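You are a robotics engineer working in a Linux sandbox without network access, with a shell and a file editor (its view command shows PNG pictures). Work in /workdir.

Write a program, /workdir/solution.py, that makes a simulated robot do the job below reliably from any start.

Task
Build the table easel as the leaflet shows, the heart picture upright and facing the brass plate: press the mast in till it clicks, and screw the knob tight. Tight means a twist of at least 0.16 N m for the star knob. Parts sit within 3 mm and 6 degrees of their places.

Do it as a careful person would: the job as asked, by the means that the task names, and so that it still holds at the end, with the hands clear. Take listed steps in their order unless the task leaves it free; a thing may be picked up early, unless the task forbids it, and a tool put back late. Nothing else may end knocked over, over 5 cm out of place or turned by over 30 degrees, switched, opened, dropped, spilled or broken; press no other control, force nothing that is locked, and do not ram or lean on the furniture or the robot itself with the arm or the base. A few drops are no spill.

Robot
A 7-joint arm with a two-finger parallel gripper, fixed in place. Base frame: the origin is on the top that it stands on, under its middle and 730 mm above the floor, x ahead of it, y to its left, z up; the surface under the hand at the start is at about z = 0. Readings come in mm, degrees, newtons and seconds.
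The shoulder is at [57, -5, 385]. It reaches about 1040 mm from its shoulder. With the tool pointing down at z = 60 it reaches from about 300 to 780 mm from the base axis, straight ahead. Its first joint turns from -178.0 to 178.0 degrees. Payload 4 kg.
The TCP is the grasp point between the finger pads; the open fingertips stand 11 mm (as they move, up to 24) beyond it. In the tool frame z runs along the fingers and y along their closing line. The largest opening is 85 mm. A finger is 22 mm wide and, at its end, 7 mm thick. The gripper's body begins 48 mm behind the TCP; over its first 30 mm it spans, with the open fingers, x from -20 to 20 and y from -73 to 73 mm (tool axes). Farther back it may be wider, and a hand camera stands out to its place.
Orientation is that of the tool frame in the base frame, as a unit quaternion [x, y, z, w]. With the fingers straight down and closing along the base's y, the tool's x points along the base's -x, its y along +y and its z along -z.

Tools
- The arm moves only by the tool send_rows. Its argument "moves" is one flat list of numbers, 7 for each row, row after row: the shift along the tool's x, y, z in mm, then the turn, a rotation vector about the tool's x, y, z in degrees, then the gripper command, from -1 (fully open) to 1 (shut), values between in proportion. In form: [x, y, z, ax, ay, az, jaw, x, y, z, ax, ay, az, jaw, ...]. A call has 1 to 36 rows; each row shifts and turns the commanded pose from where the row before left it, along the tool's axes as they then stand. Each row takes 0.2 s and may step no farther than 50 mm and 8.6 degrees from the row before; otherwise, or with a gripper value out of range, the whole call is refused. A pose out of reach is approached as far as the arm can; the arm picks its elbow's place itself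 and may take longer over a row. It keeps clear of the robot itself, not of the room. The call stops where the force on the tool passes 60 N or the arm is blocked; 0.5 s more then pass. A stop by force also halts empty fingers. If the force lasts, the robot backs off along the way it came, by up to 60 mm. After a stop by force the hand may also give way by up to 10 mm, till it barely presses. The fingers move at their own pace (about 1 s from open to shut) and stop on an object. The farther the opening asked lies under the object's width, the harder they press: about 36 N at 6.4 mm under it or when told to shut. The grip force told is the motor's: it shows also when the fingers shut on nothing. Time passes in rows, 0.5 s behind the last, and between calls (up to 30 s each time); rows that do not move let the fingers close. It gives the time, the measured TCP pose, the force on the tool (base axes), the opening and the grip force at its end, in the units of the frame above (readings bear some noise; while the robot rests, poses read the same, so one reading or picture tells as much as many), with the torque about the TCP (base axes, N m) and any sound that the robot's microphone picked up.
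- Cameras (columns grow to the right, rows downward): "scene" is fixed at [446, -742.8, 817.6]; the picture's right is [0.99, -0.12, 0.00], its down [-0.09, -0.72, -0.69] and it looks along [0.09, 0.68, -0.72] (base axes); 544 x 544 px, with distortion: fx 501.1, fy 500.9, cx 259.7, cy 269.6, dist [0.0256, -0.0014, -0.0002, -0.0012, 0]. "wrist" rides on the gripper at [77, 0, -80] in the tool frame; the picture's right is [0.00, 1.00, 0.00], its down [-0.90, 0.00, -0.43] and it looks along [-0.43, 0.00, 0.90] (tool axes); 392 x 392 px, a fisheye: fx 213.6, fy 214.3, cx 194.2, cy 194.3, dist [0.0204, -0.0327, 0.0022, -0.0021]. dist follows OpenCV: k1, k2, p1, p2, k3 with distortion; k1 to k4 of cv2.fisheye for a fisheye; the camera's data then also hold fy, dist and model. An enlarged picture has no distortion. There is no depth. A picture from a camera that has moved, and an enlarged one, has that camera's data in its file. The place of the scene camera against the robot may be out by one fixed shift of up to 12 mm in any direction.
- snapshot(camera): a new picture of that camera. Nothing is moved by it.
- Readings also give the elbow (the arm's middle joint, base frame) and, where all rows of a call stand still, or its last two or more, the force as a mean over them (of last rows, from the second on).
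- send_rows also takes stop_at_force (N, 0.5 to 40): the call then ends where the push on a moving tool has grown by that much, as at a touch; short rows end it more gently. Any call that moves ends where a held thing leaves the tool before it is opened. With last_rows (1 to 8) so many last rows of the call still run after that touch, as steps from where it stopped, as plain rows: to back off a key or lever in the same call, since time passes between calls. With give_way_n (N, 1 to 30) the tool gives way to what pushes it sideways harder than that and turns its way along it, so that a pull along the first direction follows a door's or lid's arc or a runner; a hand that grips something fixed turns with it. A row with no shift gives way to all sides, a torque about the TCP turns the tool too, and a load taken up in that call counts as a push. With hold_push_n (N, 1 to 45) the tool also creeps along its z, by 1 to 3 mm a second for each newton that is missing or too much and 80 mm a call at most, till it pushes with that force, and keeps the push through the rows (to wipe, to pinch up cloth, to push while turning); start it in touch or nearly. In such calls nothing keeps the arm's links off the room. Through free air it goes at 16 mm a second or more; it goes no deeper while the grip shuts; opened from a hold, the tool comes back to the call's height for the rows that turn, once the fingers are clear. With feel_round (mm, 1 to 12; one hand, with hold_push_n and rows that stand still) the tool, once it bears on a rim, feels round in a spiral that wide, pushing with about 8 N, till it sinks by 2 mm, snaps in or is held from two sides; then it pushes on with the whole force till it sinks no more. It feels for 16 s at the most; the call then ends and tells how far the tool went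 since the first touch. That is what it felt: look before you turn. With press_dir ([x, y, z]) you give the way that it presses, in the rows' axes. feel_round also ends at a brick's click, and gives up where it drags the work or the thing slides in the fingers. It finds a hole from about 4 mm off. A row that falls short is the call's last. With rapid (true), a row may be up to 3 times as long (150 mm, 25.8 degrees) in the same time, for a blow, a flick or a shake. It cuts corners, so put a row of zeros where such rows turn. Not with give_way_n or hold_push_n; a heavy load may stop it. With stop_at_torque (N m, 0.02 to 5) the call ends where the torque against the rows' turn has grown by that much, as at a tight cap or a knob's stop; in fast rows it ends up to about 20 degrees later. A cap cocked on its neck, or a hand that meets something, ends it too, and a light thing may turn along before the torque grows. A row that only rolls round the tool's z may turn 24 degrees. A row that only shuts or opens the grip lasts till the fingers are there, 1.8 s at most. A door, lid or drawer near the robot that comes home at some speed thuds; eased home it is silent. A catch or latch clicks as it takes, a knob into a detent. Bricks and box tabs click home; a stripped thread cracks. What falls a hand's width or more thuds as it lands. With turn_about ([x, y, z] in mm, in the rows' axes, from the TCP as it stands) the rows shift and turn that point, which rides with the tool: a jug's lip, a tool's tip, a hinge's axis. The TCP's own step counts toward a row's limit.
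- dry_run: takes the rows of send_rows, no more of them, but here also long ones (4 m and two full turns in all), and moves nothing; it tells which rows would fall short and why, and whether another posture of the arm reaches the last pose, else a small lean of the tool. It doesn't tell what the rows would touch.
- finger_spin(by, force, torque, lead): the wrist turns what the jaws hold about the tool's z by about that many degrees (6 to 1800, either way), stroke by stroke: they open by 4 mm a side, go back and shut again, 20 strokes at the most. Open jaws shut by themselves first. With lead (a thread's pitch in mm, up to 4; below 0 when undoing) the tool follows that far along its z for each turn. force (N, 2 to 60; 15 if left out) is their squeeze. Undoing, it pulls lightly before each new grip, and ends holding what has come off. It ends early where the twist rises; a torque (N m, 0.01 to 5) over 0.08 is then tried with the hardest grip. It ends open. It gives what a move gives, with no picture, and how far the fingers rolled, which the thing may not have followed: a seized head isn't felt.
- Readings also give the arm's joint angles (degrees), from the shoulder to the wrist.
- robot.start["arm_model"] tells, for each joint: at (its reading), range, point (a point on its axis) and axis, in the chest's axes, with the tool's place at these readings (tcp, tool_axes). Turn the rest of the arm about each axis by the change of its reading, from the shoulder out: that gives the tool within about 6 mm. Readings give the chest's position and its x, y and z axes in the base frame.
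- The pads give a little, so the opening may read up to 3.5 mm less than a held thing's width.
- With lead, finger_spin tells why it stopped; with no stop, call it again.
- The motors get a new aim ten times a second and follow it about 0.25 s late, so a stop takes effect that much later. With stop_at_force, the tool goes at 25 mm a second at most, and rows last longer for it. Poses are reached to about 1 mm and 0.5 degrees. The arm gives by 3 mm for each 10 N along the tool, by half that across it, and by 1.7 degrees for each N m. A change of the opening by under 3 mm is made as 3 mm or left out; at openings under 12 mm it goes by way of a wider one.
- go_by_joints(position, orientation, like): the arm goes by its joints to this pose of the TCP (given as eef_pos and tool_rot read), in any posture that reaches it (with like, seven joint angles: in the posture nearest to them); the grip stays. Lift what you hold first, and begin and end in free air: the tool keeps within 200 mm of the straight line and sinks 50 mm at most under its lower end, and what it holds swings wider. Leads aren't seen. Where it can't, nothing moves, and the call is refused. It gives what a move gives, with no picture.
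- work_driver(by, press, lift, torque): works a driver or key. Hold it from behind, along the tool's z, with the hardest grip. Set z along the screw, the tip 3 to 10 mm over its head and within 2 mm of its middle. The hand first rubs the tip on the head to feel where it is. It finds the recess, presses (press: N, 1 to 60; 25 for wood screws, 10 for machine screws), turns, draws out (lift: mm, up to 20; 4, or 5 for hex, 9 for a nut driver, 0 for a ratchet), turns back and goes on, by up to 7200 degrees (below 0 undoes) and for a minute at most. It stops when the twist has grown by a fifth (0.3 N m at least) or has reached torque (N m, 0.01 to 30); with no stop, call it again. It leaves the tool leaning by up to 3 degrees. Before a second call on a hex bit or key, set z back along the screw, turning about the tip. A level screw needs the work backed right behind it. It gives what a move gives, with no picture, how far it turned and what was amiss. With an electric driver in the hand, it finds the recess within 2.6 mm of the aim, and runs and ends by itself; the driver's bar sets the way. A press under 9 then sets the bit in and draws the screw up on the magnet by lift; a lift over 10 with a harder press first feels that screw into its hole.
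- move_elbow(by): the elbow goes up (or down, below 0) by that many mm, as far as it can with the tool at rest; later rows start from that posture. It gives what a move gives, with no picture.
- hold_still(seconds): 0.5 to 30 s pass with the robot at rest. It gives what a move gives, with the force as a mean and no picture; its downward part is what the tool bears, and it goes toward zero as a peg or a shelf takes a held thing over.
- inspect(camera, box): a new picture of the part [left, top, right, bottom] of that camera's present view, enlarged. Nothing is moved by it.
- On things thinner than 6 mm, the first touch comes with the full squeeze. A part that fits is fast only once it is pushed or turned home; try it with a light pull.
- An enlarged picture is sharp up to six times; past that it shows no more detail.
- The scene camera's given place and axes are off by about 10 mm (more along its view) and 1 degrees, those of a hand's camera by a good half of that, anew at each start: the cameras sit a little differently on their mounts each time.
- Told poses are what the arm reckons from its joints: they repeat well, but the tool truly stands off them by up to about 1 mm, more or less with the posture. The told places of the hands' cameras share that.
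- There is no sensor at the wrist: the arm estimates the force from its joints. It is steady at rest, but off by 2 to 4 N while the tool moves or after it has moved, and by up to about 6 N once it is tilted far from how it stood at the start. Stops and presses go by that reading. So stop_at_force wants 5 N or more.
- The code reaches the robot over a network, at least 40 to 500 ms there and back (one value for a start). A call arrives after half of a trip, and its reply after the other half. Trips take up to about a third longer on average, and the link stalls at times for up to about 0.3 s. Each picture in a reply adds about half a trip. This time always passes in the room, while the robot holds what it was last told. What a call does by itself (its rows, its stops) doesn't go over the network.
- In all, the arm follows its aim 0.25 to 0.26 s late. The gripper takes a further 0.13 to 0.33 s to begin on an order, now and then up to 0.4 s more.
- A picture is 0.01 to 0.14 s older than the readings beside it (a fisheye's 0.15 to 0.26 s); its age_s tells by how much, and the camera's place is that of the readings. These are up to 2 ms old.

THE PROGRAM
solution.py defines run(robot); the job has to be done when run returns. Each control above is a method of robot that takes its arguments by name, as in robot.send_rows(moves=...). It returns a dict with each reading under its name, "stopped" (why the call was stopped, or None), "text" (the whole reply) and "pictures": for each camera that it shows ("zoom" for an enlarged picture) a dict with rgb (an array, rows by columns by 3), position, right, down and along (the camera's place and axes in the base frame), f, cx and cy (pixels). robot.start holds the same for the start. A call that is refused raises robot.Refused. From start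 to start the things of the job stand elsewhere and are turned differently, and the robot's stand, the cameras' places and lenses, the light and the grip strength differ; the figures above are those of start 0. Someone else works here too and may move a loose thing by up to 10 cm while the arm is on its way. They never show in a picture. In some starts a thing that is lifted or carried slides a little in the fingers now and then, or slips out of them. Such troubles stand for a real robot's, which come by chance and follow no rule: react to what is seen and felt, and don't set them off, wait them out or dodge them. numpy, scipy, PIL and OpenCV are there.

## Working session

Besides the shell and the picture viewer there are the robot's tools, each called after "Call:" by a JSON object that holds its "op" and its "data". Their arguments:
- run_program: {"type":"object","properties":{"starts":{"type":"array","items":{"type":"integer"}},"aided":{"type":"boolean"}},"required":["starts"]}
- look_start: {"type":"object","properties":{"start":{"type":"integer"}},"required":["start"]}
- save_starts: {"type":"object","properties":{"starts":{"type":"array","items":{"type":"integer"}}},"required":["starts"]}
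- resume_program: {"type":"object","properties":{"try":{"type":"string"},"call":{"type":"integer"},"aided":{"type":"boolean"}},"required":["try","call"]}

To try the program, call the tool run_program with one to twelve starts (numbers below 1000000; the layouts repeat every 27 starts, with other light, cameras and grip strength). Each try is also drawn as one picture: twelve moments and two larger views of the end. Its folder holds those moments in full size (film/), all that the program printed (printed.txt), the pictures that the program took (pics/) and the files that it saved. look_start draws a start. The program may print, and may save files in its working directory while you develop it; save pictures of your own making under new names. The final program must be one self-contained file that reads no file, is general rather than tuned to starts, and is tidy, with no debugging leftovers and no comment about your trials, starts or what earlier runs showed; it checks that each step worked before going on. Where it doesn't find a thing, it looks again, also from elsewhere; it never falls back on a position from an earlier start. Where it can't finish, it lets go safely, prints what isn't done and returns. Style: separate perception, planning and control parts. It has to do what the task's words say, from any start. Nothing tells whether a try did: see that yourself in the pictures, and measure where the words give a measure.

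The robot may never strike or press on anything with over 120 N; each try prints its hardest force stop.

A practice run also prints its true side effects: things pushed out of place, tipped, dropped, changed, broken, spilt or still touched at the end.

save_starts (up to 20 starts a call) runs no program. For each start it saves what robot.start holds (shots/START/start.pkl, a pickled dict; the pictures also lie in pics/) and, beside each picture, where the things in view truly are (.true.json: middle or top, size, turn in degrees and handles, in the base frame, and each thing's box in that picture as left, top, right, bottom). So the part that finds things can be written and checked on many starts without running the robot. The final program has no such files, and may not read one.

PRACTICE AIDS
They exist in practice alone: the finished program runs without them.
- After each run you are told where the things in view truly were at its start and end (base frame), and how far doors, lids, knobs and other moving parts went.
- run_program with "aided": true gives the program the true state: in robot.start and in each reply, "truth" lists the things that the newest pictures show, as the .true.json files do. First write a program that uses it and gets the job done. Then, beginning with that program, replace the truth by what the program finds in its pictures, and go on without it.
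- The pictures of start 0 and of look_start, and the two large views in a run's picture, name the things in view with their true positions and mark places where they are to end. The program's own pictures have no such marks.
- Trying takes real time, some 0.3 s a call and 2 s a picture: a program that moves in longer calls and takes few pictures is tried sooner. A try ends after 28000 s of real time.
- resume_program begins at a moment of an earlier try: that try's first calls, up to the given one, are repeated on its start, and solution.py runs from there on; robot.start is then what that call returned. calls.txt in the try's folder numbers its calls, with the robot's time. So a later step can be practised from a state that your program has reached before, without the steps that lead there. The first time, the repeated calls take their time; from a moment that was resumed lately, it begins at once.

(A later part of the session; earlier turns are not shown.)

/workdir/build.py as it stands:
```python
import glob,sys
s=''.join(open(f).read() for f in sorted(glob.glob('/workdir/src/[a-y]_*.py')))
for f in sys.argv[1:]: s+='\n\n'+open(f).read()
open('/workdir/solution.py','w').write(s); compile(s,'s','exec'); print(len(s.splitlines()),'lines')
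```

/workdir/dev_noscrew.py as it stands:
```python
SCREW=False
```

```bash
cd /workdir && cat src/e_scene.py src/f_grasps.py
```

```text
class Scene:
    """What is known to stand where, and the ways for the arm between it."""

    def __init__(self, arm):
        self.arm = arm
        self.fixed = [PEDESTAL]
        self.parts = {}
        self.seated = []
        self.table = 0.0

    def things(self, *without):
        return self.fixed + [thing for shape, thing in self.parts.items() if shape not in without]

    def place(self, shape, at):
        """Notes the pose of a part; the foot takes along all that sits on it."""
        self.parts[shape] = Thing(shape, at)
        if shape is FOOT:
            self.parts.update({rider: Thing(rider, at @ STEPS[rider][0]) for rider in self.seated})

    def seat(self, shape):
        """Where a part belongs, going by the pose of the part that it goes on."""
        seat, base, _ = STEPS[shape]
        return self.parts[base].pose @ (seat if base is FOOT else inverse(STEPS[base][0]) @ seat)

    def ground(self, points):
        """The height of the table, or of a mat, under the points."""
        heights = np.full(len(points), self.table)
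        for mat in (thing for thing in self.fixed if thing.shape is MAT):
            heights[(np.abs(apply(inverse(mat.pose), points))[:, :2] < MAT.high[:2]).all(1)] = self.table + MAT.high[2]
        return heights

    def room(self, points, *without):
        """How far the points keep from the table and from all things."""
        points = points.reshape(-1, 3)
        return min(points[:, 2].min() - self.table, *(thing.distance(points) for thing in self.things(*without)))

    def room_for_arm(self, postures, load):
        """How far the arm keeps from everything; the load is the points that ride with the tool."""
        joints, _, tools = self.arm.chain(postures)
        if self.arm.spare(postures, joints).min() < -4:
            return 0.0
        links = np.vstack([joints[:, 5], (joints[:, 3] + joints[:, 5]) / 2, apply(tools, (0, 0, -250))])
        bulk = links[:, None] + 50 * unit(np.array(list(itertools.product((-1, 0, 1), repeat=3))))
        return min(self.room(apply(tools, load)), self.room(bulk))

    def room_on_swing(self, a, b, load):
        return self.room_for_arm(np.linspace(a, b, int(np.abs(b - a).max() / 3) + 2), load)

    def exits(self, tool, posture, load):
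        """Poses in free air, with their postures, that a straight line joins with this pose; the nearest first."""
        out = (tool[:3, 3] - self.arm.shoulder) * (1, 1, 0)
        inward = unit(out) * np.clip(470 - np.linalg.norm(out), -200, 200)
        least = min(self.room(apply(tool, load)) - 3, 12)
        for rise, way in itertools.product((0, 50, 110, 180, 260), (0, 1, 2)):
            step = (rise * Z, rise * (Z + inward / 250), -rise * tool[:3, 2])[way]
            if rise or not way:
                path = between(tool, shift(*step) @ tool, np.linspace(0, 1, rise // 15 + 1))
                postures, spare = self.arm.solve(path, posture[2])
                steady = np.abs(np.diff(np.vstack([posture, postures]), axis=0)).max() < 40
                if rise and (spare.min() < 2 or not steady or self.room(apply(path, load)) < least):
                    continue
                if self.room_for_arm(postures[-1:], load) > FREE_AIR:
                    yield rise, path[-1], postures[-1] if rise else posture

    def route(self, tool, posture, goal, goal_posture, load):
        """A way to a goal: the pose to rise to, the postures to swing through and the pose to come down from."""
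        starts, ends = (list(itertools.islice(self.exits(*end, load), 7)) for end in ((tool, posture), (goal, goal_posture)))
        pairs = sorted(itertools.product(starts, ends), key=lambda pair: pair[0][0] + pair[1][0])
        for arch in (0, 20, 40):
            for (_, top, a), (_, over, b) in pairs:
                stops = [a, (a + b) / 2 - arch * np.eye(7)[1], b] if arch else [a, b]
                if all(self.room_on_swing(p, q, load) > FREE_AIR for p, q in zip(stops, stops[1:])):
                    return top, stops[1:], over
        return None


FREE_AIR = 22


def pinches(shape):
    """Where the pads may press on a part: (point, closing axis, width, drawback)."""
    if shape is MAST:
        return [((0, 0, z), axis, width, (132 - z) / 50 + (axis is X) * 0.2)
                for z in (132, 108, 84) for axis, width in ((Y, 14), (X, 22))]
    if shape is LEDGE:
        return ([((x, 0, z), Y, 52.8, (z - 9) / 6 + abs(x) / 100) for x in (-58, -50, -25, 0, 25, 50, 58) for z in (9, 11.5, 14, 16)]
                + [((x, y, 9), Z, 18, 1) for x in (-55, -30, 30, 55) for y in (-15, 0, 15)])
    if shape is PICTURE:
        return [((x, 0, 58.5 + z), Y, 16, (abs(abs(x) - 38) + abs(abs(z) - 25)) / 40)
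                for x in (-46, -39, -20, 20, 39, 46) for z in (-44, -25, 25, 44)]
    if shape is HOLDER:
        return ([((x, 0, z), Y, 53, (z - 9) / 6 + abs(x) / 20) for x in (-12, 0, 12) for z in (9, 11.5, 14, 16)]
                + [((0, 13, z), X, 56, 1 + (z - 9) / 6) for z in (9, 11.5, 14, 16)]
                + [((x, 12, 9), Z, 18, 1) for x in (-18, 18)])
    return [((0, 0, z), heading(a), 32, (z - 14) / 4) for a in range(0, 180, 30) for z in (14, 16.5)]


class Grasps:
    """A set of tool poses in a part's frame, with the widths that they grip and their drawbacks."""

    def __init__(self, tools, widths, drawbacks):
        self.tools, self.widths, self.drawbacks = np.array(tools), np.array(widths), np.array(drawbacks)

    def __getitem__(self, chosen):
        return Grasps(self.tools[chosen], self.widths[chosen], self.drawbacks[chosen])


@functools.lru_cache(None)
def grasps_of(shape):
    tools, widths, drawbacks = [], [], []
    for (point, axis, width, drawback), side in itertools.product(pinches(shape), (1, -1)):
        fan = shift(*point) @ turn(axis, np.arange(0, 360, 7.5)) @ frame(Y if axis is Z else -Z, side * axis)
        tools += list(fan @ shift(z=8 - fingertip(width)))
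        widths += [width] * len(fan)
        drawbacks += list(drawback + 1.5 * (fan[:, 0, 0] * point[0] < -10))
    return Grasps(tools, widths, drawbacks)


class Handling:
    """Chooses how to take a part and where to bring it: to its seat or, to take it anew, to a free spot."""

    BACK, HOVER = 85, 22

    def __init__(self, scene, shape):
        self.scene, self.shape, self.grasps = scene, shape, grasps_of(shape)

    def path(self, at, tools, rise):
        """For each grasp: the tool drawn back from the part, on it, and with it raised."""
        on = at @ tools
        return np.stack([on @ shift(z=-self.BACK), on, pose(position=rise) @ on], -3)

    def costs(self, at, grasps, rise):
        """How awkward each grasp is with the part at this pose; infinite if the arm or the ground rules it out."""
        on = at @ grasps.tools
        lean = angle(on[:, :3, 2], -Z)
        lowest = on[:, 2, 3] + fingertip(grasps.widths) * on[:, 2, 2] - 11 * np.abs(on[:, 2, 0])
        todo = (lean < 80) & (lowest > apply(at, self.shape.corners)[:, 2].min() + 0.8)
        spare = np.full(len(on), -99.0)
        spare[todo] = self.scene.arm.reach(self.path(at, grasps.tools[todo], rise))[1]
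        return np.where(spare > 3, (lean / 35) ** 2 + np.maximum(0, 12 - spare) / 6, np.inf)

    def play(self, at, tool, width, rise, least=0):
        """The widest play of the fingers with which the hand gets to and from this grasp freely, or 0."""
        back, on, raised = self.path(at, tool, rise)
        way, shut = between(back, on, np.linspace(0, 1, 7)), hand_shape(round(width)).points
        if self.scene.room(apply(between(on, raised, np.linspace(0, 1, 8)), shut), self.shape) < 0.5:
            return 0
        for play, margin in PLAYS:
            points = apply(way, hand_shape(round(min(85, width + play))).points).reshape(-1, 3)
            low = points[:, 2] < self.scene.table + 16
            if play >= least and min(self.scene.room(points[~low], self.shape) - margin + 2, self.scene.room(points, self.shape),
                                     Thing(self.shape, at).distance(points)) > 2:
                return play
        return 0

    def lift(self):
        return (40 if self.shape in RACKS else 30) * Z

    def hover(self, seat):
        return (STEPS[self.shape][2] + self.HOVER) * seat[:3, 2]

    def seats(self):
        return self.scene.seat(self.shape) @ turn(Z, np.arange(self.shape.turns) * 360 / self.shape.turns)

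    def seating_costs(self, grasps):
        """The costs of the grasps at each of the part's like turns in its seat."""
        costs = np.array([self.costs(seat, grasps, self.hover(seat)) for seat in self.seats()])
        if self.shape is KNOB:
            costs[:, angle(grasps.tools[:, :3, 2], -Z) > 6] = np.inf
        return costs

    def endings(self):
        return self.seating_costs(self.grasps)

    def direct(self, at, extra=0.0):
        """The best grasp that takes the part from this pose to its seat, with the fingers' play, or None."""
        grasps, seats, found = self.grasps, self.seats(), []
        useful = np.flatnonzero(np.isfinite(self.endings).any(0))
        costs = self.endings[:, useful] + (grasps.drawbacks + extra)[useful] + self.costs(at, grasps[useful], self.lift())
        for turned, k in cheapest(costs, 400):
            if found and costs[turned, k] > min(cost for cost, _ in found):
                break
            tool, width, seat = grasps.tools[useful[k]], grasps.widths[useful[k]], seats[turned]
            play = self.play(seat, tool, width, self.hover(seat), 14) and self.play(at, tool, width, self.lift())
            if play:
                found.append((costs[turned, k] + (PLAYS[0][0] - play) / 10, (tool, width, play)))
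        return min(found, key=lambda f: f[0])[1] if found else None

    def spots(self, rest):
        """Poses of the part at rest on free, level places in easy reach, the best first."""
        scene, rest = self.scene, resting(self.shape, rest)
        known = np.vstack([thing.corners for thing in scene.fixed if thing.shape is MAT] + [scene.parts[FOOT].corners])
        table = cv2.convexHull(known[:, :2].astype(np.float32))
        sites = np.stack(np.meshgrid(np.arange(-300, 900, 25), np.arange(-700, 700, 25), 0.0), -1).reshape(-1, 3)
        sites = sites[[cv2.pointPolygonTest(table, site[:2].tolist(), True) > 30 for site in sites]]
        sites[:, 2] = scene.ground(sites)
        room = np.array([scene.room(site + np.array([[0, 0, 60], [0, 0, 120]]) + 40 * np.array([X, -X, Y, -Y])[:, None], self.shape)
                         for site in sites])
        awkward = np.abs(np.linalg.norm((sites - scene.arm.shoulder)[:, :2], axis=1) - 480) / 5 - room
        for site in sites[np.argsort(awkward)[:40]]:
            for at in shift(*site) @ turn(Z, np.arange(0, 360, 30)) @ rest:
                points = apply(at, self.shape.points)
                rim = site + (points - site) * (1.2, 1.2, 0)
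                if np.ptp(scene.ground(rim)) < 1 and scene.room(points + 30 * Z, self.shape) > 20:
                    yield at

    def stopover(self, tool, width):
        """A free spot where the part can be put with this grasp, and then be taken to its seat."""
        for at in itertools.islice(self.spots(RESTS[self.shape][0]), 60):
            if np.isfinite(self.costs(at, Grasps([tool], [width], [0]), self.lift())[0]):
                if self.play(at, tool, width, self.lift(), 14) and self.direct(at):
                    return at
        return None

    def askew(self, at):
        """Level grasps across the part at a slant, for a part out of square reach; it swings round as they shut."""
        grasps = self.grasps[np.abs((at @ self.grasps.tools)[:, 2, 1]) < 0.5]
        on = at @ grasps.tools
        pads = on[:, :3, 3] + on[:, :3, 2] * (fingertip(grasps.widths)[:, None] - 8)
        level = frame(np.cross(on[:, :3, 0], on[:, :3, 1] * (1, 1, 0)), on[:, :3, 1] * (1, 1, 0))
        slants = np.array([0, 14, -14, 22, -22, 29, -29])
        tools = pose(position=pads) @ turn(Z, slants)[:, None] @ level @ inverse(pose(position=pads) @ pose(on[:, :3, :3])) @ on
        return Grasps((inverse(at) @ tools).reshape(-1, 4, 4), np.tile(grasps.widths, len(slants)),
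                      (grasps.drawbacks + np.abs(slants)[:, None] / 5).ravel())

    def grasp(self, at, hand):
        """How to take the part: the tool's pose in its frame, the width to grip and the play to come with."""
        extra = gap(hand, at @ self.grasps.tools)[1] / 150
        found = self.direct(at, extra)
        if found:
            return found
        for grasps in (self.grasps, self.askew(at)):
            costs = self.costs(at, grasps, self.lift()) + grasps.drawbacks + gap(hand, at @ grasps.tools)[1] / 150
            for (k,) in cheapest(costs, 400):
                tool, width = grasps.tools[k], grasps.widths[k]
                play = self.play(at, tool, width, self.lift())
                if play and (grasps is not self.grasps or self.stopover(tool, width) is not None):
                    return tool, width, play
        raise Setback(f"there is no way to take the {self.shape.name}")

    def destination(self, tool, width, hand):
        """Where to bring the part with the grasp that it is held in, and whether that is its seat."""
        seats = self.seats()
        costs = self.seating_costs(Grasps([tool], [width], [0]))[:, 0] + gap(hand, seats @ tool)[1] / 150
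        for (turned,) in cheapest(costs, len(seats)):
            if self.play(seats[turned], tool, width, self.hover(seats[turned])):
                return seats[turned], True
        spot = self.stopover(tool, width)
        if spot is None:
            raise Setback(f"there is no place for the {self.shape.name}")
        return spot, False


# By how much the fingers open beyond a part's width, and how far the hand then has to keep from other things.
PLAYS = ((32, 10), (24, 7), (14, 5), (9, 2))


def cheapest(costs, count):
    """The indices of the lowest finite costs, in order."""
    order = np.argsort(costs, axis=None)[:min(count, np.isfinite(costs).sum())]
    return zip(*np.unravel_index(order, costs.shape))
```

```bash
cd /workdir && cat src/g_body.py src/h_eyes.py
```

```text
# ======================================================================================
# Control
# ======================================================================================

class Setback(Exception):
    """A step didn't work out."""


class Slipped(Setback):
    """The held part is gone."""


class Body:
    """Moves the arm and the gripper."""

    def __init__(self, robot):
        self.robot, self.reading = robot, robot.start
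        self.arm = Arm(robot.start)
        self.scene = Scene(self.arm)
        self.asked = 85.0
        self.held, self.held_width = None, 0.0

    def call(self, control, **arguments):
        self.reading = getattr(self.robot, control)(**arguments)
        if self.held and self.opening < self.held_width - 6:
            self.scene.parts[self.held.shape], self.held = self.cargo[0], None
            raise Slipped("it slipped out of the fingers")
        return self.reading

    @property
    def tool(self):
        return pose(Rotation.from_quat(self.reading["tool_rot"]).as_matrix(), self.reading["eef_pos"])

    @property
    def posture(self):
        return np.array(self.reading["joint angles"], float)

    @property
    def opening(self):
        return float(self.reading["gripper_width"])

    @property
    def hand(self):
        return Thing(hand_shape(round(self.opening)), self.tool)

    @property
    def force(self):
        return np.array(self.reading["contact_force"], float)

    @property
    def cargo(self):
        """What the hand holds, if anything, at its pose in the room."""
        return [Thing(self.held.shape, self.tool @ self.held.pose)] if self.held else []

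    @property
    def load(self):
        """The points, in the tool's frame, of the hand and of what it holds."""
        points = self.hand.shape.points
        return np.vstack([points, apply(self.held.pose, self.held.shape.points)]) if self.held else points

    def rows(self, steps, **options):
        jaw = 1 - 2 * self.asked / 85
        return self.call("send_rows", moves=[float(v) for step in steps for v in (*step, jaw)], **options)

    def grip(self, opening):
        self.asked = float(np.clip(opening, 0, 85))
        self.rows([np.zeros(6)])

    def line(self, goal, speed=200, **options):
        """Moves the tool straight to a pose; tells whether it was stopped on the way."""
        distance, swing = gap(self.tool, goal)
        count = int(np.clip(np.ceil(max(distance / (0.2 * speed), swing / 7)), 1, 36))
        path = between(self.tool, goal, np.linspace(0, 1, count + 1))
        return bool(self.rows(to_vector(inverse(path[:-1]) @ path[1:]), **options)["stopped"])

    def swing(self, posture, splits=2):
        """Goes to a posture by the joints, in halves if it is refused as a whole."""
        goal = self.arm.chain(posture[None])[2][0]
        try:
            self.call("go_by_joints", position=goal[:3, 3].tolist(), like=posture.tolist(),
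                      orientation=Rotation.from_matrix(goal[:3, :3]).as_quat().tolist())
        except self.robot.Refused as refusal:
            if not splits:
                raise Setback(f"the arm can't get there: {refusal}") from None
            self.swing((self.posture + posture) / 2, splits - 1)
            self.swing(posture, splits - 1)

    def travel(self, path):
        """Takes the tool, clear of all that is known, to the first pose of a path that it is to follow from there."""
        goal, posture = path[0], self.arm.reach(path[None])[0][0, 0]
        route = self.scene.route(self.tool, self.posture, goal, posture, self.load)
        if route is None:
            raise Setback("there is no free way")
        top, stops, over = route
        if gap(self.tool, top)[0] > 5:
            self.line(top)
        for stop in stops:
            self.swing(stop)
        if gap(over, goal)[0] > 5:
            self.line(goal)
        if gap(self.tool, goal)[0] > 15:
            raise Setback("the arm fell short of its aim")


class Eyes:
    """Takes the wrist camera to things and tells where they are."""

    SURE, SEEN = 0.33, 0.2

    def __init__(self, body):
        self.body, self.scene = body, body.scene
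        self.camera = body.robot.start["pictures"]["wrist"]
        told = pose(np.c_[self.camera["right"], self.camera["down"], self.camera["along"]], self.camera["position"])
        self.told_mount, self.mount_error = inverse(body.tool) @ told, np.eye(4)
        overview = body.robot.start["pictures"]["scene"]
        aim = overview["position"] - overview["along"] * overview["position"][2] / overview["along"][2]
        self.bearing = azimuth(aim - body.arm.shoulder)
        self.stations, self.survey = [], []

    @property
    def mount(self):
        return self.told_mount @ self.mount_error

    def window(self, left, right, top, bottom):
        """An enlarged picture between these slopes off the camera's axis."""
        x, y = np.meshgrid(np.linspace(left, right, 9), np.linspace(top, bottom, 9))
        camera = self.camera
        lens = np.array([[camera["f"], 0, camera["cx"]], [0, camera["fy"], camera["cy"]], [0, 0, 1]])
        pixels = cv2.fisheye.distortPoints(np.dstack([x, y]).reshape(1, -1, 2), lens, np.array(camera["dist"][:4], float))
        u, v = pixels.reshape(9, 9, 2).transpose(2, 0, 1)
        box = np.clip([u[:, 0].max(), v[0].max(), u[:, -1].min(), v[-1].min()], 0, len(camera["rgb"]))
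        picture = self.body.robot.inspect(camera="wrist", box=[int(round(b)) for b in box])["pictures"]["zoom"]
        return View(picture, self.mount_error, self.body.hand)

    def zoom(self, points, margin=12):
        """An enlarged picture of these points, as far as the camera has them in view."""
        local = apply(inverse(self.body.tool @ self.mount), points)
        depth = np.maximum(local[:, 2:], 30)
        low, high = (np.clip((local[:, :2] + side * margin) / depth, (-1, -1.2), (1, 0.75)) for side in (-1, 1))
        middle, half = (low.min(0) + high.max(0)) / 2, max((high.max(0) - low.min(0)).max() / 2, 0.16)
        return self.window(middle[0] - half, middle[0] + half, middle[1] - half, middle[1] + half)

    def go_and_see(self, point, distance, merit=None):
        """Takes the camera to a distance from a point, with the point in view above the fingers."""
        body = self.body
        turns = np.array([turn(Z, yaw) @ turn(Y, 180 + pitch) @ turn(X, roll) for yaw in range(0, 360, 20)
                          for pitch, roll in ((0, 0), (-15, 0), (15, 0), (-28, 0), (28, 0), (0, 25), (0, -25))])
        tools = shift(*point) @ turns @ shift(*-apply(self.mount, distance * unit((0, -0.2, 1))))
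        postures, spare = body.arm.reach(tools[:, None])
        cost = np.abs(postures[:, 0] - body.posture).max(1) / 180 + angle(tools[:, :3, 2], -Z) / 30
        if merit:
            cost -= merit(tools)
        blockers = [thing for thing in self.scene.things() if np.linalg.norm(thing.middle - point) > 90]
        for k in np.argsort(cost):
            eye = (tools[k] @ self.mount)[:3, 3]
            if spare[k] > 5 and not any(thing.hides(eye, point[None] + 15 * Z)[0] for thing in blockers):
                if self.scene.room_for_arm(postures[k], body.load) > FREE_AIR:
                    return body.travel(tools[k, None])
        raise Setback("there is no place to look from")

    def widen_survey(self):
        """Takes pictures of the table from the next station high above it; tells whether one was left."""
        bearings = np.clip(np.clip(self.bearing, -100, 50) + np.array([-20, 20, -58, 58, 0, -96, 96]), -120, 70)
        bearings = [b for b in bearings if all(abs(b - done) > 10 for done in self.stations)]
        if not bearings:
            return False
        self.stations.append(bearings[0])
        out = heading(bearings[0])
        eye = frame(-Z - 0.27 * out, -out, self.body.arm.shoulder * (1, 1, 0) + 450 * out + 600 * Z)
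        self.body.travel((eye @ inverse(self.mount))[None])
        for window in ((-0.8, 0.1, -0.68, 0.22), (-0.1, 0.8, -0.68, 0.22), (-0.95, 0.13, -1.45, -0.37), (-0.13, 0.95, -1.45, -0.37)):
            self.survey.append(self.window(*window))
        return True

    def scan(self, shape, rests, ground, centre=(0, 0, 0), radius=1050):
        """The pose of a shape in the survey, which is widened until the shape shows clearly; or None."""
        while True:
            for view in self.survey:
                view.settle(self.mount_error, *(t for t in self.scene.things() if t.shape is not MAT))
            merit, at = search(self.survey, shape, rests, ground, centre, radius)
            if merit > self.SURE or not self.widen_survey():
                return at if merit > self.SEEN else None

    def take_stock(self):
        """Finds everything on the table."""
        scene = self.scene
        self.widen_survey()
        self.widen_survey()
        leaflet = self.scan(LEAFLET, [LEAFLET_LEAN], scene.ground)
        if leaflet is not None:
            scene.fixed.append(Thing(LEAFLET, leaflet))
        for shape in (FOOT, PICTURE, MAST, LEDGE, HOLDER, KNOB):
            if shape in RACKS:
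                at = self.scan(shape.joined(RACKS[shape]), SIDES[:1], lambda _: scene.table + MAT.high[2])
            else:
                at = self.scan(shape, SIDES[:1], scene.ground)
            if at is not None:
                scene.parts[shape] = Thing(shape, at)
            if shape is FOOT:
                self.calibrate()
            elif shape in RACKS and at is not None:
                scene.fixed.append(Thing(RACKS[shape], at))
                mat = self.scan(MAT, SIDES[:1], lambda _: scene.table, at[:3, 3], 160)
                if mat is not None:
                    scene.fixed.append(Thing(MAT, shift(*mat[:2, 3], scene.table) @ turn(Z, azimuth(mat[:3, 0]))))

    def calibrate(self):
        """Learns how the camera sits on the hand by looking at the foot from several sides."""
        sightings, turns = [], []

        def novelty(tools):
            every = np.concatenate([np.broadcast_to(turns[-3:], (len(tools), len(turns[-3:]), 3, 3)), tools[:, None, :3, :3]], 1)
            every = every - every.mean(1, keepdims=True)
            return -0.5 * np.linalg.inv(np.einsum("nkij,nkil->njl", every, every) + 0.03 * np.eye(3)).trace(0, 1, 2)

        if FOOT not in self.scene.parts:
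            self.recover(FOOT)
        for distance in (480, 260, 330, 260) * 3:
            self.go_and_see(self.scene.parts[FOOT].middle, distance, novelty if turns else None)
            view = self.look(FOOT)
            if view is None:
                self.recover(FOOT)
                continue
            turns.append(self.body.tool[:3, :3])
            sightings.append((view, *fit([view], [self.scene.parts[FOOT]], [], (10, 10, 10, 3, 3, 3))))
            if len(sightings) >= 4:
                error, foot, misfit = mount_error(sightings[-4:], self.scene.parts[FOOT])
                if misfit < 4.5:
                    self.mount_error, self.scene.table = error, foot[2, 3]
                    return self.scene.place(FOOT, foot)
        raise Setback("the views of the foot don't agree")

    def look(self, shape):
        """Looks closely at a part from where the hand is, and notes its pose; gives the view, or None if it's gone."""
        scene = self.scene
        for _ in range(3):
            thing, riders = scene.parts[shape], [scene.parts[s] for s in scene.seated if shape is FOOT]
            view = self.zoom(np.vstack([t.corners for t in [thing] + riders]))
            rest = min(RESTS[shape], key=lambda r: angle(r[2, :3], thing.pose[2, :3]))
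            others = scene.things(shape) + self.body.cargo
            merit, at = search([view], shape, [rest], scene.ground, thing.middle, 50, [thing.pose], others)
            if merit < self.SEEN:
                return None
            scene.place(shape, at)
            if np.linalg.norm(scene.parts[shape].middle - thing.middle) < 16:
                break
        return view

    def recover(self, shape):
        """Finds a part that isn't where it was thought to be: first near that place, then anywhere."""
        scene = self.scene
        last = scene.parts.pop(shape, None)
        views = []
        for distance in (430, 520) if last else ():
            place, before = last.middle * (1, 1, 0), self.body.tool
            self.go_and_see(place, distance, (lambda tools: gap(before, tools)[1] / 60) if views else None)
            views.append(self.window(-0.52, 0.52, -0.72, 0.32))
            views[-1].settle(self.mount_error, *self.body.cargo, *(t for t in scene.things() if t.shape is LEAFLET))
            merit, at = search(views, shape, RESTS[shape], scene.ground, place, 260, (), scene.things())
            if merit > self.SURE:
                return scene.place(shape, at)
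        self.stations, self.survey = [], []
        self.widen_survey()
        at = self.scan(shape, RESTS[shape], scene.ground)
        if at is None:
            raise Setback(f"the {shape.name} is nowhere to be seen")
        return scene.place(shape, at)

    def look_in_hand(self, guesses=()):
        """Measures how the part sits between the pads; without other guesses it can only have slid along them."""
        body, (cargo,) = self.body, self.body.cargo
        view, axes = self.zoom(cargo.corners), body.tool[:3, :3]
        swing = 4 if cargo.shape.radius > 50 else 2
        spread = np.array((5, 3, 5, 5, 5, 5) if len(guesses) else (2.5, 0.3, 2.5, 0.4, swing, 0.4))
        seeds = body.tool @ np.array([body.held.pose, *guesses])
        seeds = climb([view], cargo.shape, np.repeat(seeds, 4, 0), 1.5 * spread, 6, axes=axes)
        found = [fit([view], [Thing(cargo.shape, at) if len(guesses) else cargo], [], spread, at, axes)[0]
                 for at in [*seeds, cargo.pose]]
        merits = score([view], cargo.shape, np.array(found), 0.3)
        if merits.max() > self.SEEN / 2:
            body.held = Thing(cargo.shape, inverse(body.tool) @ found[merits.argmax()])

    def look_at_easel(self):
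        """Measures the foot and what sits on it; gives the view, or None if the foot is gone."""
        scene, believed = self.scene, self.scene.parts[FOOT].pose
        view = self.look(FOOT)
        if view is None:
            return None
        seen = scene.parts[FOOT].pose
        if np.linalg.norm((seen - believed)[:2, 3]) > 2.5 or gap(seen, believed)[1] > 1.5:
            believed = shift(*seen[:2, 3], believed[2, 3]) @ turn(Z, azimuth(seen[:3, 0]))
        scene.place(FOOT, believed)
        easel = [scene.parts[shape] for shape in [FOOT] + scene.seated]
        others = scene.things(FOOT, *scene.seated) + self.body.cargo
        scene.place(FOOT, fit([view], easel, others, (1, 1, 0.8, 0.15, 0.15, 0.5), seen)[0])
        for shape in scene.seated:
            others = scene.things(shape) + self.body.cargo
            spread = (0.4, 0.4, 0.4, 0.4, 0.4, 0.7 if shape is MAST else 1.5)
            scene.parts[shape] = Thing(shape, fit([view], [scene.parts[shape]], others, spread)[0])
        return view

    def sits(self, shape, seat):
        """Whether the part shows at this pose on the easel; where it shows near it, that is noted."""
        scene = self.scene
        scene.parts[shape] = Thing(shape, scene.parts[FOOT].pose @ seat)
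        self.look_at_easel()
        thing, others = Thing(shape, scene.parts[FOOT].pose @ seat), scene.things(shape)
        view = self.zoom(thing.corners)
        seeds = thing.pose @ turn(Z, np.arange(0, 60, 10) * (shape is KNOB))
        seeds = [*seeds, *climb([view], shape, seeds, np.array((2, 2, 3, 2, 2, 2)), 4, others)]
        found = np.array([fit([view], [Thing(shape, at)], others, (2, 2, 2, 1.5, 1.5, 3))[0] for at in seeds[5:]])
        merits = score([view], shape, found, 0.3, others)
        at = found[merits.argmax()]
        scene.parts[shape] = Thing(shape, at)
        off = np.linalg.norm(scene.parts[shape].middle - thing.middle)
        return merits.max() > self.SEEN / 2 and off < 2.5 and angle(at[:3, 2], thing.pose[:3, 2]) < 4
```

```bash
cd /workdir && cat src/i_job.py
```

```text
class Builder:
    """Does the steps of the leaflet."""

    TRIES = 8
    DITHER = ((0, 0), (0, 0), (1.2, 0), (-1.2, 0), (0, 1.2), (0, -1.2))
    LEAD, TIGHT_HEIGHT, TWIST = 1.25, 194, 0.28

    def __init__(self, robot):
        self.body = Body(robot)
        self.scene, self.eyes = self.body.scene, Eyes(self.body)
        self.misses = 0

    def build(self):
        body = self.body
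        body.line(shift(z=max(0, 350 - body.tool[2, 3])) @ body.tool)
        self.eyes.take_stock()
        for shape in STEPS:
            self.mount(shape)
            print(f"The {shape.name} is in place.")

    def mount(self, shape):
        """Works on a part until it sits in its place."""
        self.misses, lost = 0, shape not in self.scene.parts
        for _ in range(self.TRIES):
            try:
                if lost:
                    self.eyes.recover(shape)
                    lost = False
                if not self.body.held:
                    self.pick(shape)
                if self.bring(shape):
                    return self.scene.seated.append(shape)
            except Setback as setback:
                print(f"The {shape.name}: {setback}.")
                lost = isinstance(setback, Slipped) or not (self.body.held or shape in self.scene.parts)
        raise Setback(f"the {shape.name} could not be fitted")

    def near(self, goal):
        distance, swing = gap(self.body.tool, goal)
        return distance < 22 and swing < 12

    def pick(self, shape):
        body, scene, looked = self.body, self.scene, False
        for _ in range(5):
            handling, at = Handling(scene, shape), scene.parts[shape].pose
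            tool, width, play = handling.grasp(at, body.tool)
            path = handling.path(at, tool, handling.lift())
            if looked and self.near(path[0]):
                break
            body.travel(path)
            body.grip(width + play)
            looked = self.eyes.look(shape) is not None
            if not looked:
                self.eyes.recover(shape)
        else:
            raise Setback("it keeps showing elsewhere")
        body.grip(width + play)
        body.line(path[0])
        body.line(path[1], stop_at_force=12)
        if gap(body.tool, path[1])[0] > 3.5:
            body.line(path[0], 100)
            raise Setback("the hand met something on the way to it")
        body.grip(0)
        squarely = min(handling.grasps.tools, key=lambda t: np.abs(apply(t, [X * 20, Y * 20, Z * 20]) - apply(tool, [X * 20, Y * 20, Z * 20])).sum())
        askew = gap(squarely, tool)[1] > 1
        if not -4 < body.opening - width < (30 if askew else 3):
            body.grip(width + play)
            body.line(path[0], 100)
            raise Setback("the fingers didn't shut on it")
        shut_on = inverse(body.tool) @ at
        body.held, body.held_width = Thing(shape, shut_on if askew else between_pads(shut_on, tool)), width
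        del scene.parts[shape]
        body.line(path[2], 80)
        self.eyes.look_in_hand([inverse(squarely)] if askew else ())

    def bring(self, shape):
        """Puts the held part in its seat or, if its grasp doesn't suit that, on a free spot; tells whether it sits."""
        body, scene, looked = self.body, self.scene, False
        for _ in range(5):
            handling, tool = Handling(scene, shape), inverse(body.held.pose)
            goal, final = handling.destination(tool, body.held_width, body.tool)
            rise = handling.hover(goal) if final else handling.lift()
            path = handling.path(goal, tool, rise)[::-1]
            if looked and self.near(path[0]):
                break
            body.travel(path)
            self.eyes.look_in_hand()
            looked = not final or self.eyes.look_at_easel() is not None
            if not looked:
                self.eyes.recover(FOOT)
        else:
            raise Setback("its place keeps showing elsewhere")
        play = min(handling.play(goal, tool, body.held_width, rise), 24)
        if not final:
            self.lower(goal, 3, slack=4)
            self.let_go(play)
            return False
        self.lower(goal @ shift(*self.DITHER[self.misses % len(self.DITHER)]), STEPS[shape][2], slack=3 if shape is MAST else 2)
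        seat = STEPS[shape][0]
        if shape is MAST:
            self.press_home(goal)
        if shape is KNOB:
            self.screw()
            seat = shift(*seat[:2, 3], self.TIGHT_HEIGHT)
        self.let_go(play)
        if not self.eyes.sits(shape, seat):
            raise Setback("it doesn't show in its place")
        return True

    def lower(self, goal, entry, slack):
        """Lowers the held part along the goal's z axis until it bears; it meets its mate at the entry's height."""
        body, up, aside = self.body, goal[:3, 2], np.zeros(3)

        def tool_at(height):
            return pose(position=height * up + aside) @ goal @ inverse(body.held.pose)

        body.line(tool_at(entry + 14), 60)
        body.line(tool_at(entry + 4), 40)
        self.unloaded = body.force
        for force in (9, 12, 15):
            body.line(tool_at(-2.5), stop_at_force=force)
            height = (body.cargo[0].pose - goal)[:3, 3] @ up
            if height < slack:
                return
            push = body.force - self.unloaded
            aside += np.clip(0.15 * (push - (push @ up) * up), -1, 1)
            body.line(tool_at(height + 4), 30)
        self.misses += 1
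        body.line(tool_at(entry + Handling.HOVER), 50)
        raise Setback(f"it stuck {height:.0f} mm above its place")

    def press_home(self, goal):
        """Presses the mast down until its catch clicks."""
        body = self.body
        for force in (22, 14, 14):
            if body.reading.get("heard"):
                return
            body.line(pose(position=-10 * goal[:3, 2]) @ body.tool, 8, stop_at_force=force)
        if not body.reading.get("heard"):
            self.ease()
            body.line(pose(position=Handling(self.scene, MAST).hover(goal)) @ body.tool, stop_at_force=10)
            raise Setback("it didn't click")

    def screw(self):
        """Turns the knob down the stud until it is tight."""
        body = self.body
        self.ease(4)
        knob, top = body.cargo[0], body.tool[2, 3]
        self.scene.parts[KNOB], body.held = knob, None
        for _ in range(6):
            reply = body.call("finger_spin", by=900, force=15, torque=self.TWIST, lead=self.LEAD)
            if "twist" in (reply["stopped"] or "") and top - body.tool[2, 3] > 5:
                return
        raise Setback("it doesn't get tight")

    def ease(self, keep=2):
        """Takes the push off the part, but for so many newtons."""
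        body = self.body
        body.line(shift(z=max(0, 0.3 * (body.force[2] - self.unloaded[2] - keep))) @ body.tool, 20)

    def let_go(self, play):
        body = self.body
        if body.held:
            self.ease()
            self.scene.parts[body.held.shape], body.held = body.cargo[0], None
        body.grip(body.held_width + play)
        body.line(body.tool @ shift(z=-Handling.BACK), 100)

    def finish(self):
        """Puts down whatever is still held, and takes the hand clear."""
        body = self.body
        try:
            if body.held:
                handling, tool = Handling(self.scene, body.held.shape), inverse(body.held.pose)
                spot = handling.stopover(tool, body.held_width)
                if spot is not None:
                    body.travel(handling.path(spot, tool, handling.lift())[::-1])
                self.unloaded = body.force
                body.line(shift(z=self.scene.table - 2 - body.cargo[0].corners[:, 2].min()) @ body.tool, stop_at_force=8)
                self.let_go(14)
            for _, free, _ in self.scene.exits(body.tool, body.posture, body.load):
                if self.scene.room(apply(free, body.load)) > 45:
                    body.line(free)
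                    break
        except Setback as setback:
            print(f"Clearing the hand: {setback}.")


def between_pads(seen, grasp):
    """The pose of a part in the tool's frame once the pads have squared and centred it for a grasp."""
    slide = to_vector(seen @ grasp) * (1, 0, 1, 0, 1, 0)
    return from_vector(slide) @ inverse(grasp)


def run(robot):
    builder = Builder(robot)
    try:
        builder.build()
    except (Setback, robot.Refused) as trouble:
        missing = ", ".join(shape.name for shape in STEPS if shape not in builder.scene.seated)
        print(f"Giving up: {trouble}. Not fitted: {missing}.")
    builder.finish()
```

```bash
cd /workdir && sed -i 's/        self.misses = 0$/        self.misses, self.unloaded = 0, np.zeros(3)/' src/i_job.py && python3 build.py dev_noscrew.py dev_log.py
```

```text
1544 lines
```

Call:
{"op": "run_program", "data": {"starts": [0,13,22,15], "aided": true}}

```text
start 0: the program ran to its end; ended at 339 s after 192 calls; force stops 0; side effects: none; picture: runs/013_start0/film.png
truly, at the start (base frame, mm): easel foot middle [472.0, -79.0, 26.0], turned -122.0 degrees; easel ledge middle [200.0, -223.0, 18.0], turned -166.0 degrees; heart picture middle [749.0, 106.0, 68.0], turned 40.0 degrees; top holder middle [624.0, 92.0, 18.0], turned 37.0 degrees; easel mast middle [333.0, -258.0, 95.0], turned 55.0 degrees; star knob middle [296.0, -329.0, 20.0], turned 1.0 degrees; easel leaflet middle [360.0, 219.0, 133.0], turned 45.0 degrees; picture board middle [712.0, 180.0, 15.0], turned 40.0 degrees
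truly, at the end (base frame, mm): easel foot middle [472.0, -79.0, 26.0], turned -122.0 degrees; easel ledge middle [480.0, -84.0, 61.0], turned -123.0 degrees; heart picture middle [462.0, 119.0, 59.0], turned 9.0 degrees; top holder middle [624.0, 92.0, 18.0], turned 37.0 degrees; easel mast middle [489.0, -89.0, 116.0], turned 58.0 degrees; star knob middle [296.0, -329.0, 20.0], turned 1.0 degrees; easel leaflet middle [360.0, 219.0, 133.0], turned 45.0 degrees; picture board middle [712.0, 180.0, 15.0], turned 40.0 degrees
199s The picture: it stuck 5 mm above its place.
216s The picture: it stuck 12 mm above its place.
234s The picture: it stuck 17 mm above its place.
251s The picture: it stuck 16 mm above its place.
270s The picture: it stuck 17 mm above its place.
287s The picture: it stuck 15 mm above its place.
305s The picture: it stuck 17 mm above its place.
322s The picture: it stuck 15 mm above its place.
322s Giving up: the picture could not be fitted. Not fitted: picture, top holder, star knob.

start 13: the program ran to its end; ended at 161 s after 81 calls; force stops 0; side effects: none; picture: runs/013_start13/film.png
truly, at the start (base frame, mm): easel foot middle [628.0, 83.0, 26.0], turned -176.0 degrees; easel ledge middle [412.0, -61.0, 18.0], turned -27.0 degrees; heart picture middle [869.0, 210.0, 68.0], turned 46.0 degrees; top holder middle [721.0, 237.0, 18.0], turned -21.0 degrees; easel mast middle [485.0, -164.0, 95.0], turned 54.0 degrees; star knob middle [370.0, -133.0, 20.0], turned -180.0 degrees; mast board middle [406.0, -145.0, 17.0], turned 54.0 degrees
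truly, at the end (base frame, mm): easel foot middle [628.0, 83.0, 26.0], turned -176.0 degrees; easel ledge middle [623.0, 73.0, 193.0], turned -174.0 degrees; heart picture middle [869.0, 210.0, 68.0], turned 46.0 degrees; top holder middle [721.0, 237.0, 18.0], turned -21.0 degrees; easel mast middle [629.0, 63.0, 116.0], turned 4.0 degrees; star knob middle [370.0, -133.0, 20.0], turned -180.0 degrees; easel leaflet middle [398.0, 239.0, 133.0], turned 47.0 degrees; mast board middle [406.0, -145.0, 17.0], turned 54.0 degrees; picture board middle [825.0, 280.0, 15.0], turned 46.0 degrees
147s The ledge: it stuck 103 mm above its place.
150s The ledge: there is no place for the ledge.
150s The ledge: there is no place for the ledge.
150s The ledge: there is no place for the ledge.
150s The ledge: there is no place for the ledge.
150s The ledge: there is no place for the ledge.
150s The ledge: there is no place for the ledge.
150s The ledge: there is no place for the ledge.
150s Giving up: the ledge could not be fitted. Not fitted: ledge, picture, top holder, star knob.

start 22: the program ran to its end; ended at 394 s after 230 calls; force stops 0; side effects: none; picture: runs/013_start22/film.png
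truly, at the start (base frame, mm): easel foot middle [505.0, -79.0, 26.0], turned 174.0 degrees; easel ledge middle [864.0, -291.0, 16.0], turned 54.0 degrees; heart picture middle [350.0, 179.0, 68.0], turned 105.0 degrees; top holder middle [286.0, 131.0, 18.0], turned 3.0 degrees; easel mast middle [725.0, -200.0, 95.0], turned 137.0 degrees; star knob middle [610.0, -208.0, 20.0], turned -166.0 degrees; easel leaflet middle [369.0, -313.0, 133.0], turned 135.0 degrees; mast board middle [695.0, -275.0, 17.0], turned 137.0 degrees
truly, at the end (base frame, mm): easel foot middle [505.0, -79.0, 26.0], turned 174.0 degrees; easel ledge middle [504.0, -88.0, 61.0], turned 177.0 degrees; heart picture middle [523.0, 76.0, 59.0], turned 1.0 degrees; top holder middle [286.0, 131.0, 18.0], turned 3.0 degrees; easel mast middle [503.0, -99.0, 116.0], turned 174.0 degrees; star knob middle [610.0, -204.0, 20.0], turned -167.0 degrees; picture board middle [268.0, 177.0, 15.0], turned 105.0 degrees; easel leaflet middle [369.0, -313.0, 133.0], turned 135.0 degrees; mast board middle [695.0, -271.0, 17.0], turned 136.0 degrees
231s The picture: it stuck 7 mm above its place.
246s The picture: it stuck 6 mm above its place.
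262s The picture: it stuck 6 mm above its place.
277s The picture: it stuck 7 mm above its place.
323s The picture: it stuck 7 mm above its place.
341s The picture: it stuck 7 mm above its place.
356s The picture: it stuck 7 mm above its place.
372s The picture: it stuck 7 mm above its place.
372s Giving up: the picture could not be fitted. Not fitted: picture, top holder, star knob.

start 15: the program ran to its end; ended at 41 s after 23 calls; force stops 0; side effects: none; picture: runs/013_start15/film.png
truly, at the start (base frame, mm): easel foot middle [361.0, 311.0, 26.0], turned -18.0 degrees; easel ledge middle [560.0, 260.0, 18.0], turned -47.0 degrees; heart picture middle [73.0, 476.0, 68.0], turned -179.0 degrees; top holder middle [29.0, 397.0, 18.0], turned -139.0 degrees; easel mast middle [648.0, 419.0, 95.0], turned 161.0 degrees; star knob middle [767.0, 333.0, 20.0], turned -121.0 degrees; picture board middle [54.0, 396.0, 15.0], turned -179.0 degrees
truly, at the end (base frame, mm): easel foot middle [361.0, 311.0, 26.0], turned -18.0 degrees; easel ledge middle [560.0, 260.0, 18.0], turned -47.0 degrees; heart picture middle [73.0, 476.0, 68.0], turned -179.0 degrees; top holder middle [29.0, 397.0, 18.0], turned -139.0 degrees; easel mast middle [648.0, 419.0, 95.0], turned 161.0 degrees; star knob middle [767.0, 333.0, 20.0], turned -121.0 degrees
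40s Giving up: the arm fell short of its aim. Not fitted: mast, ledge, picture, top holder, star knob.
```

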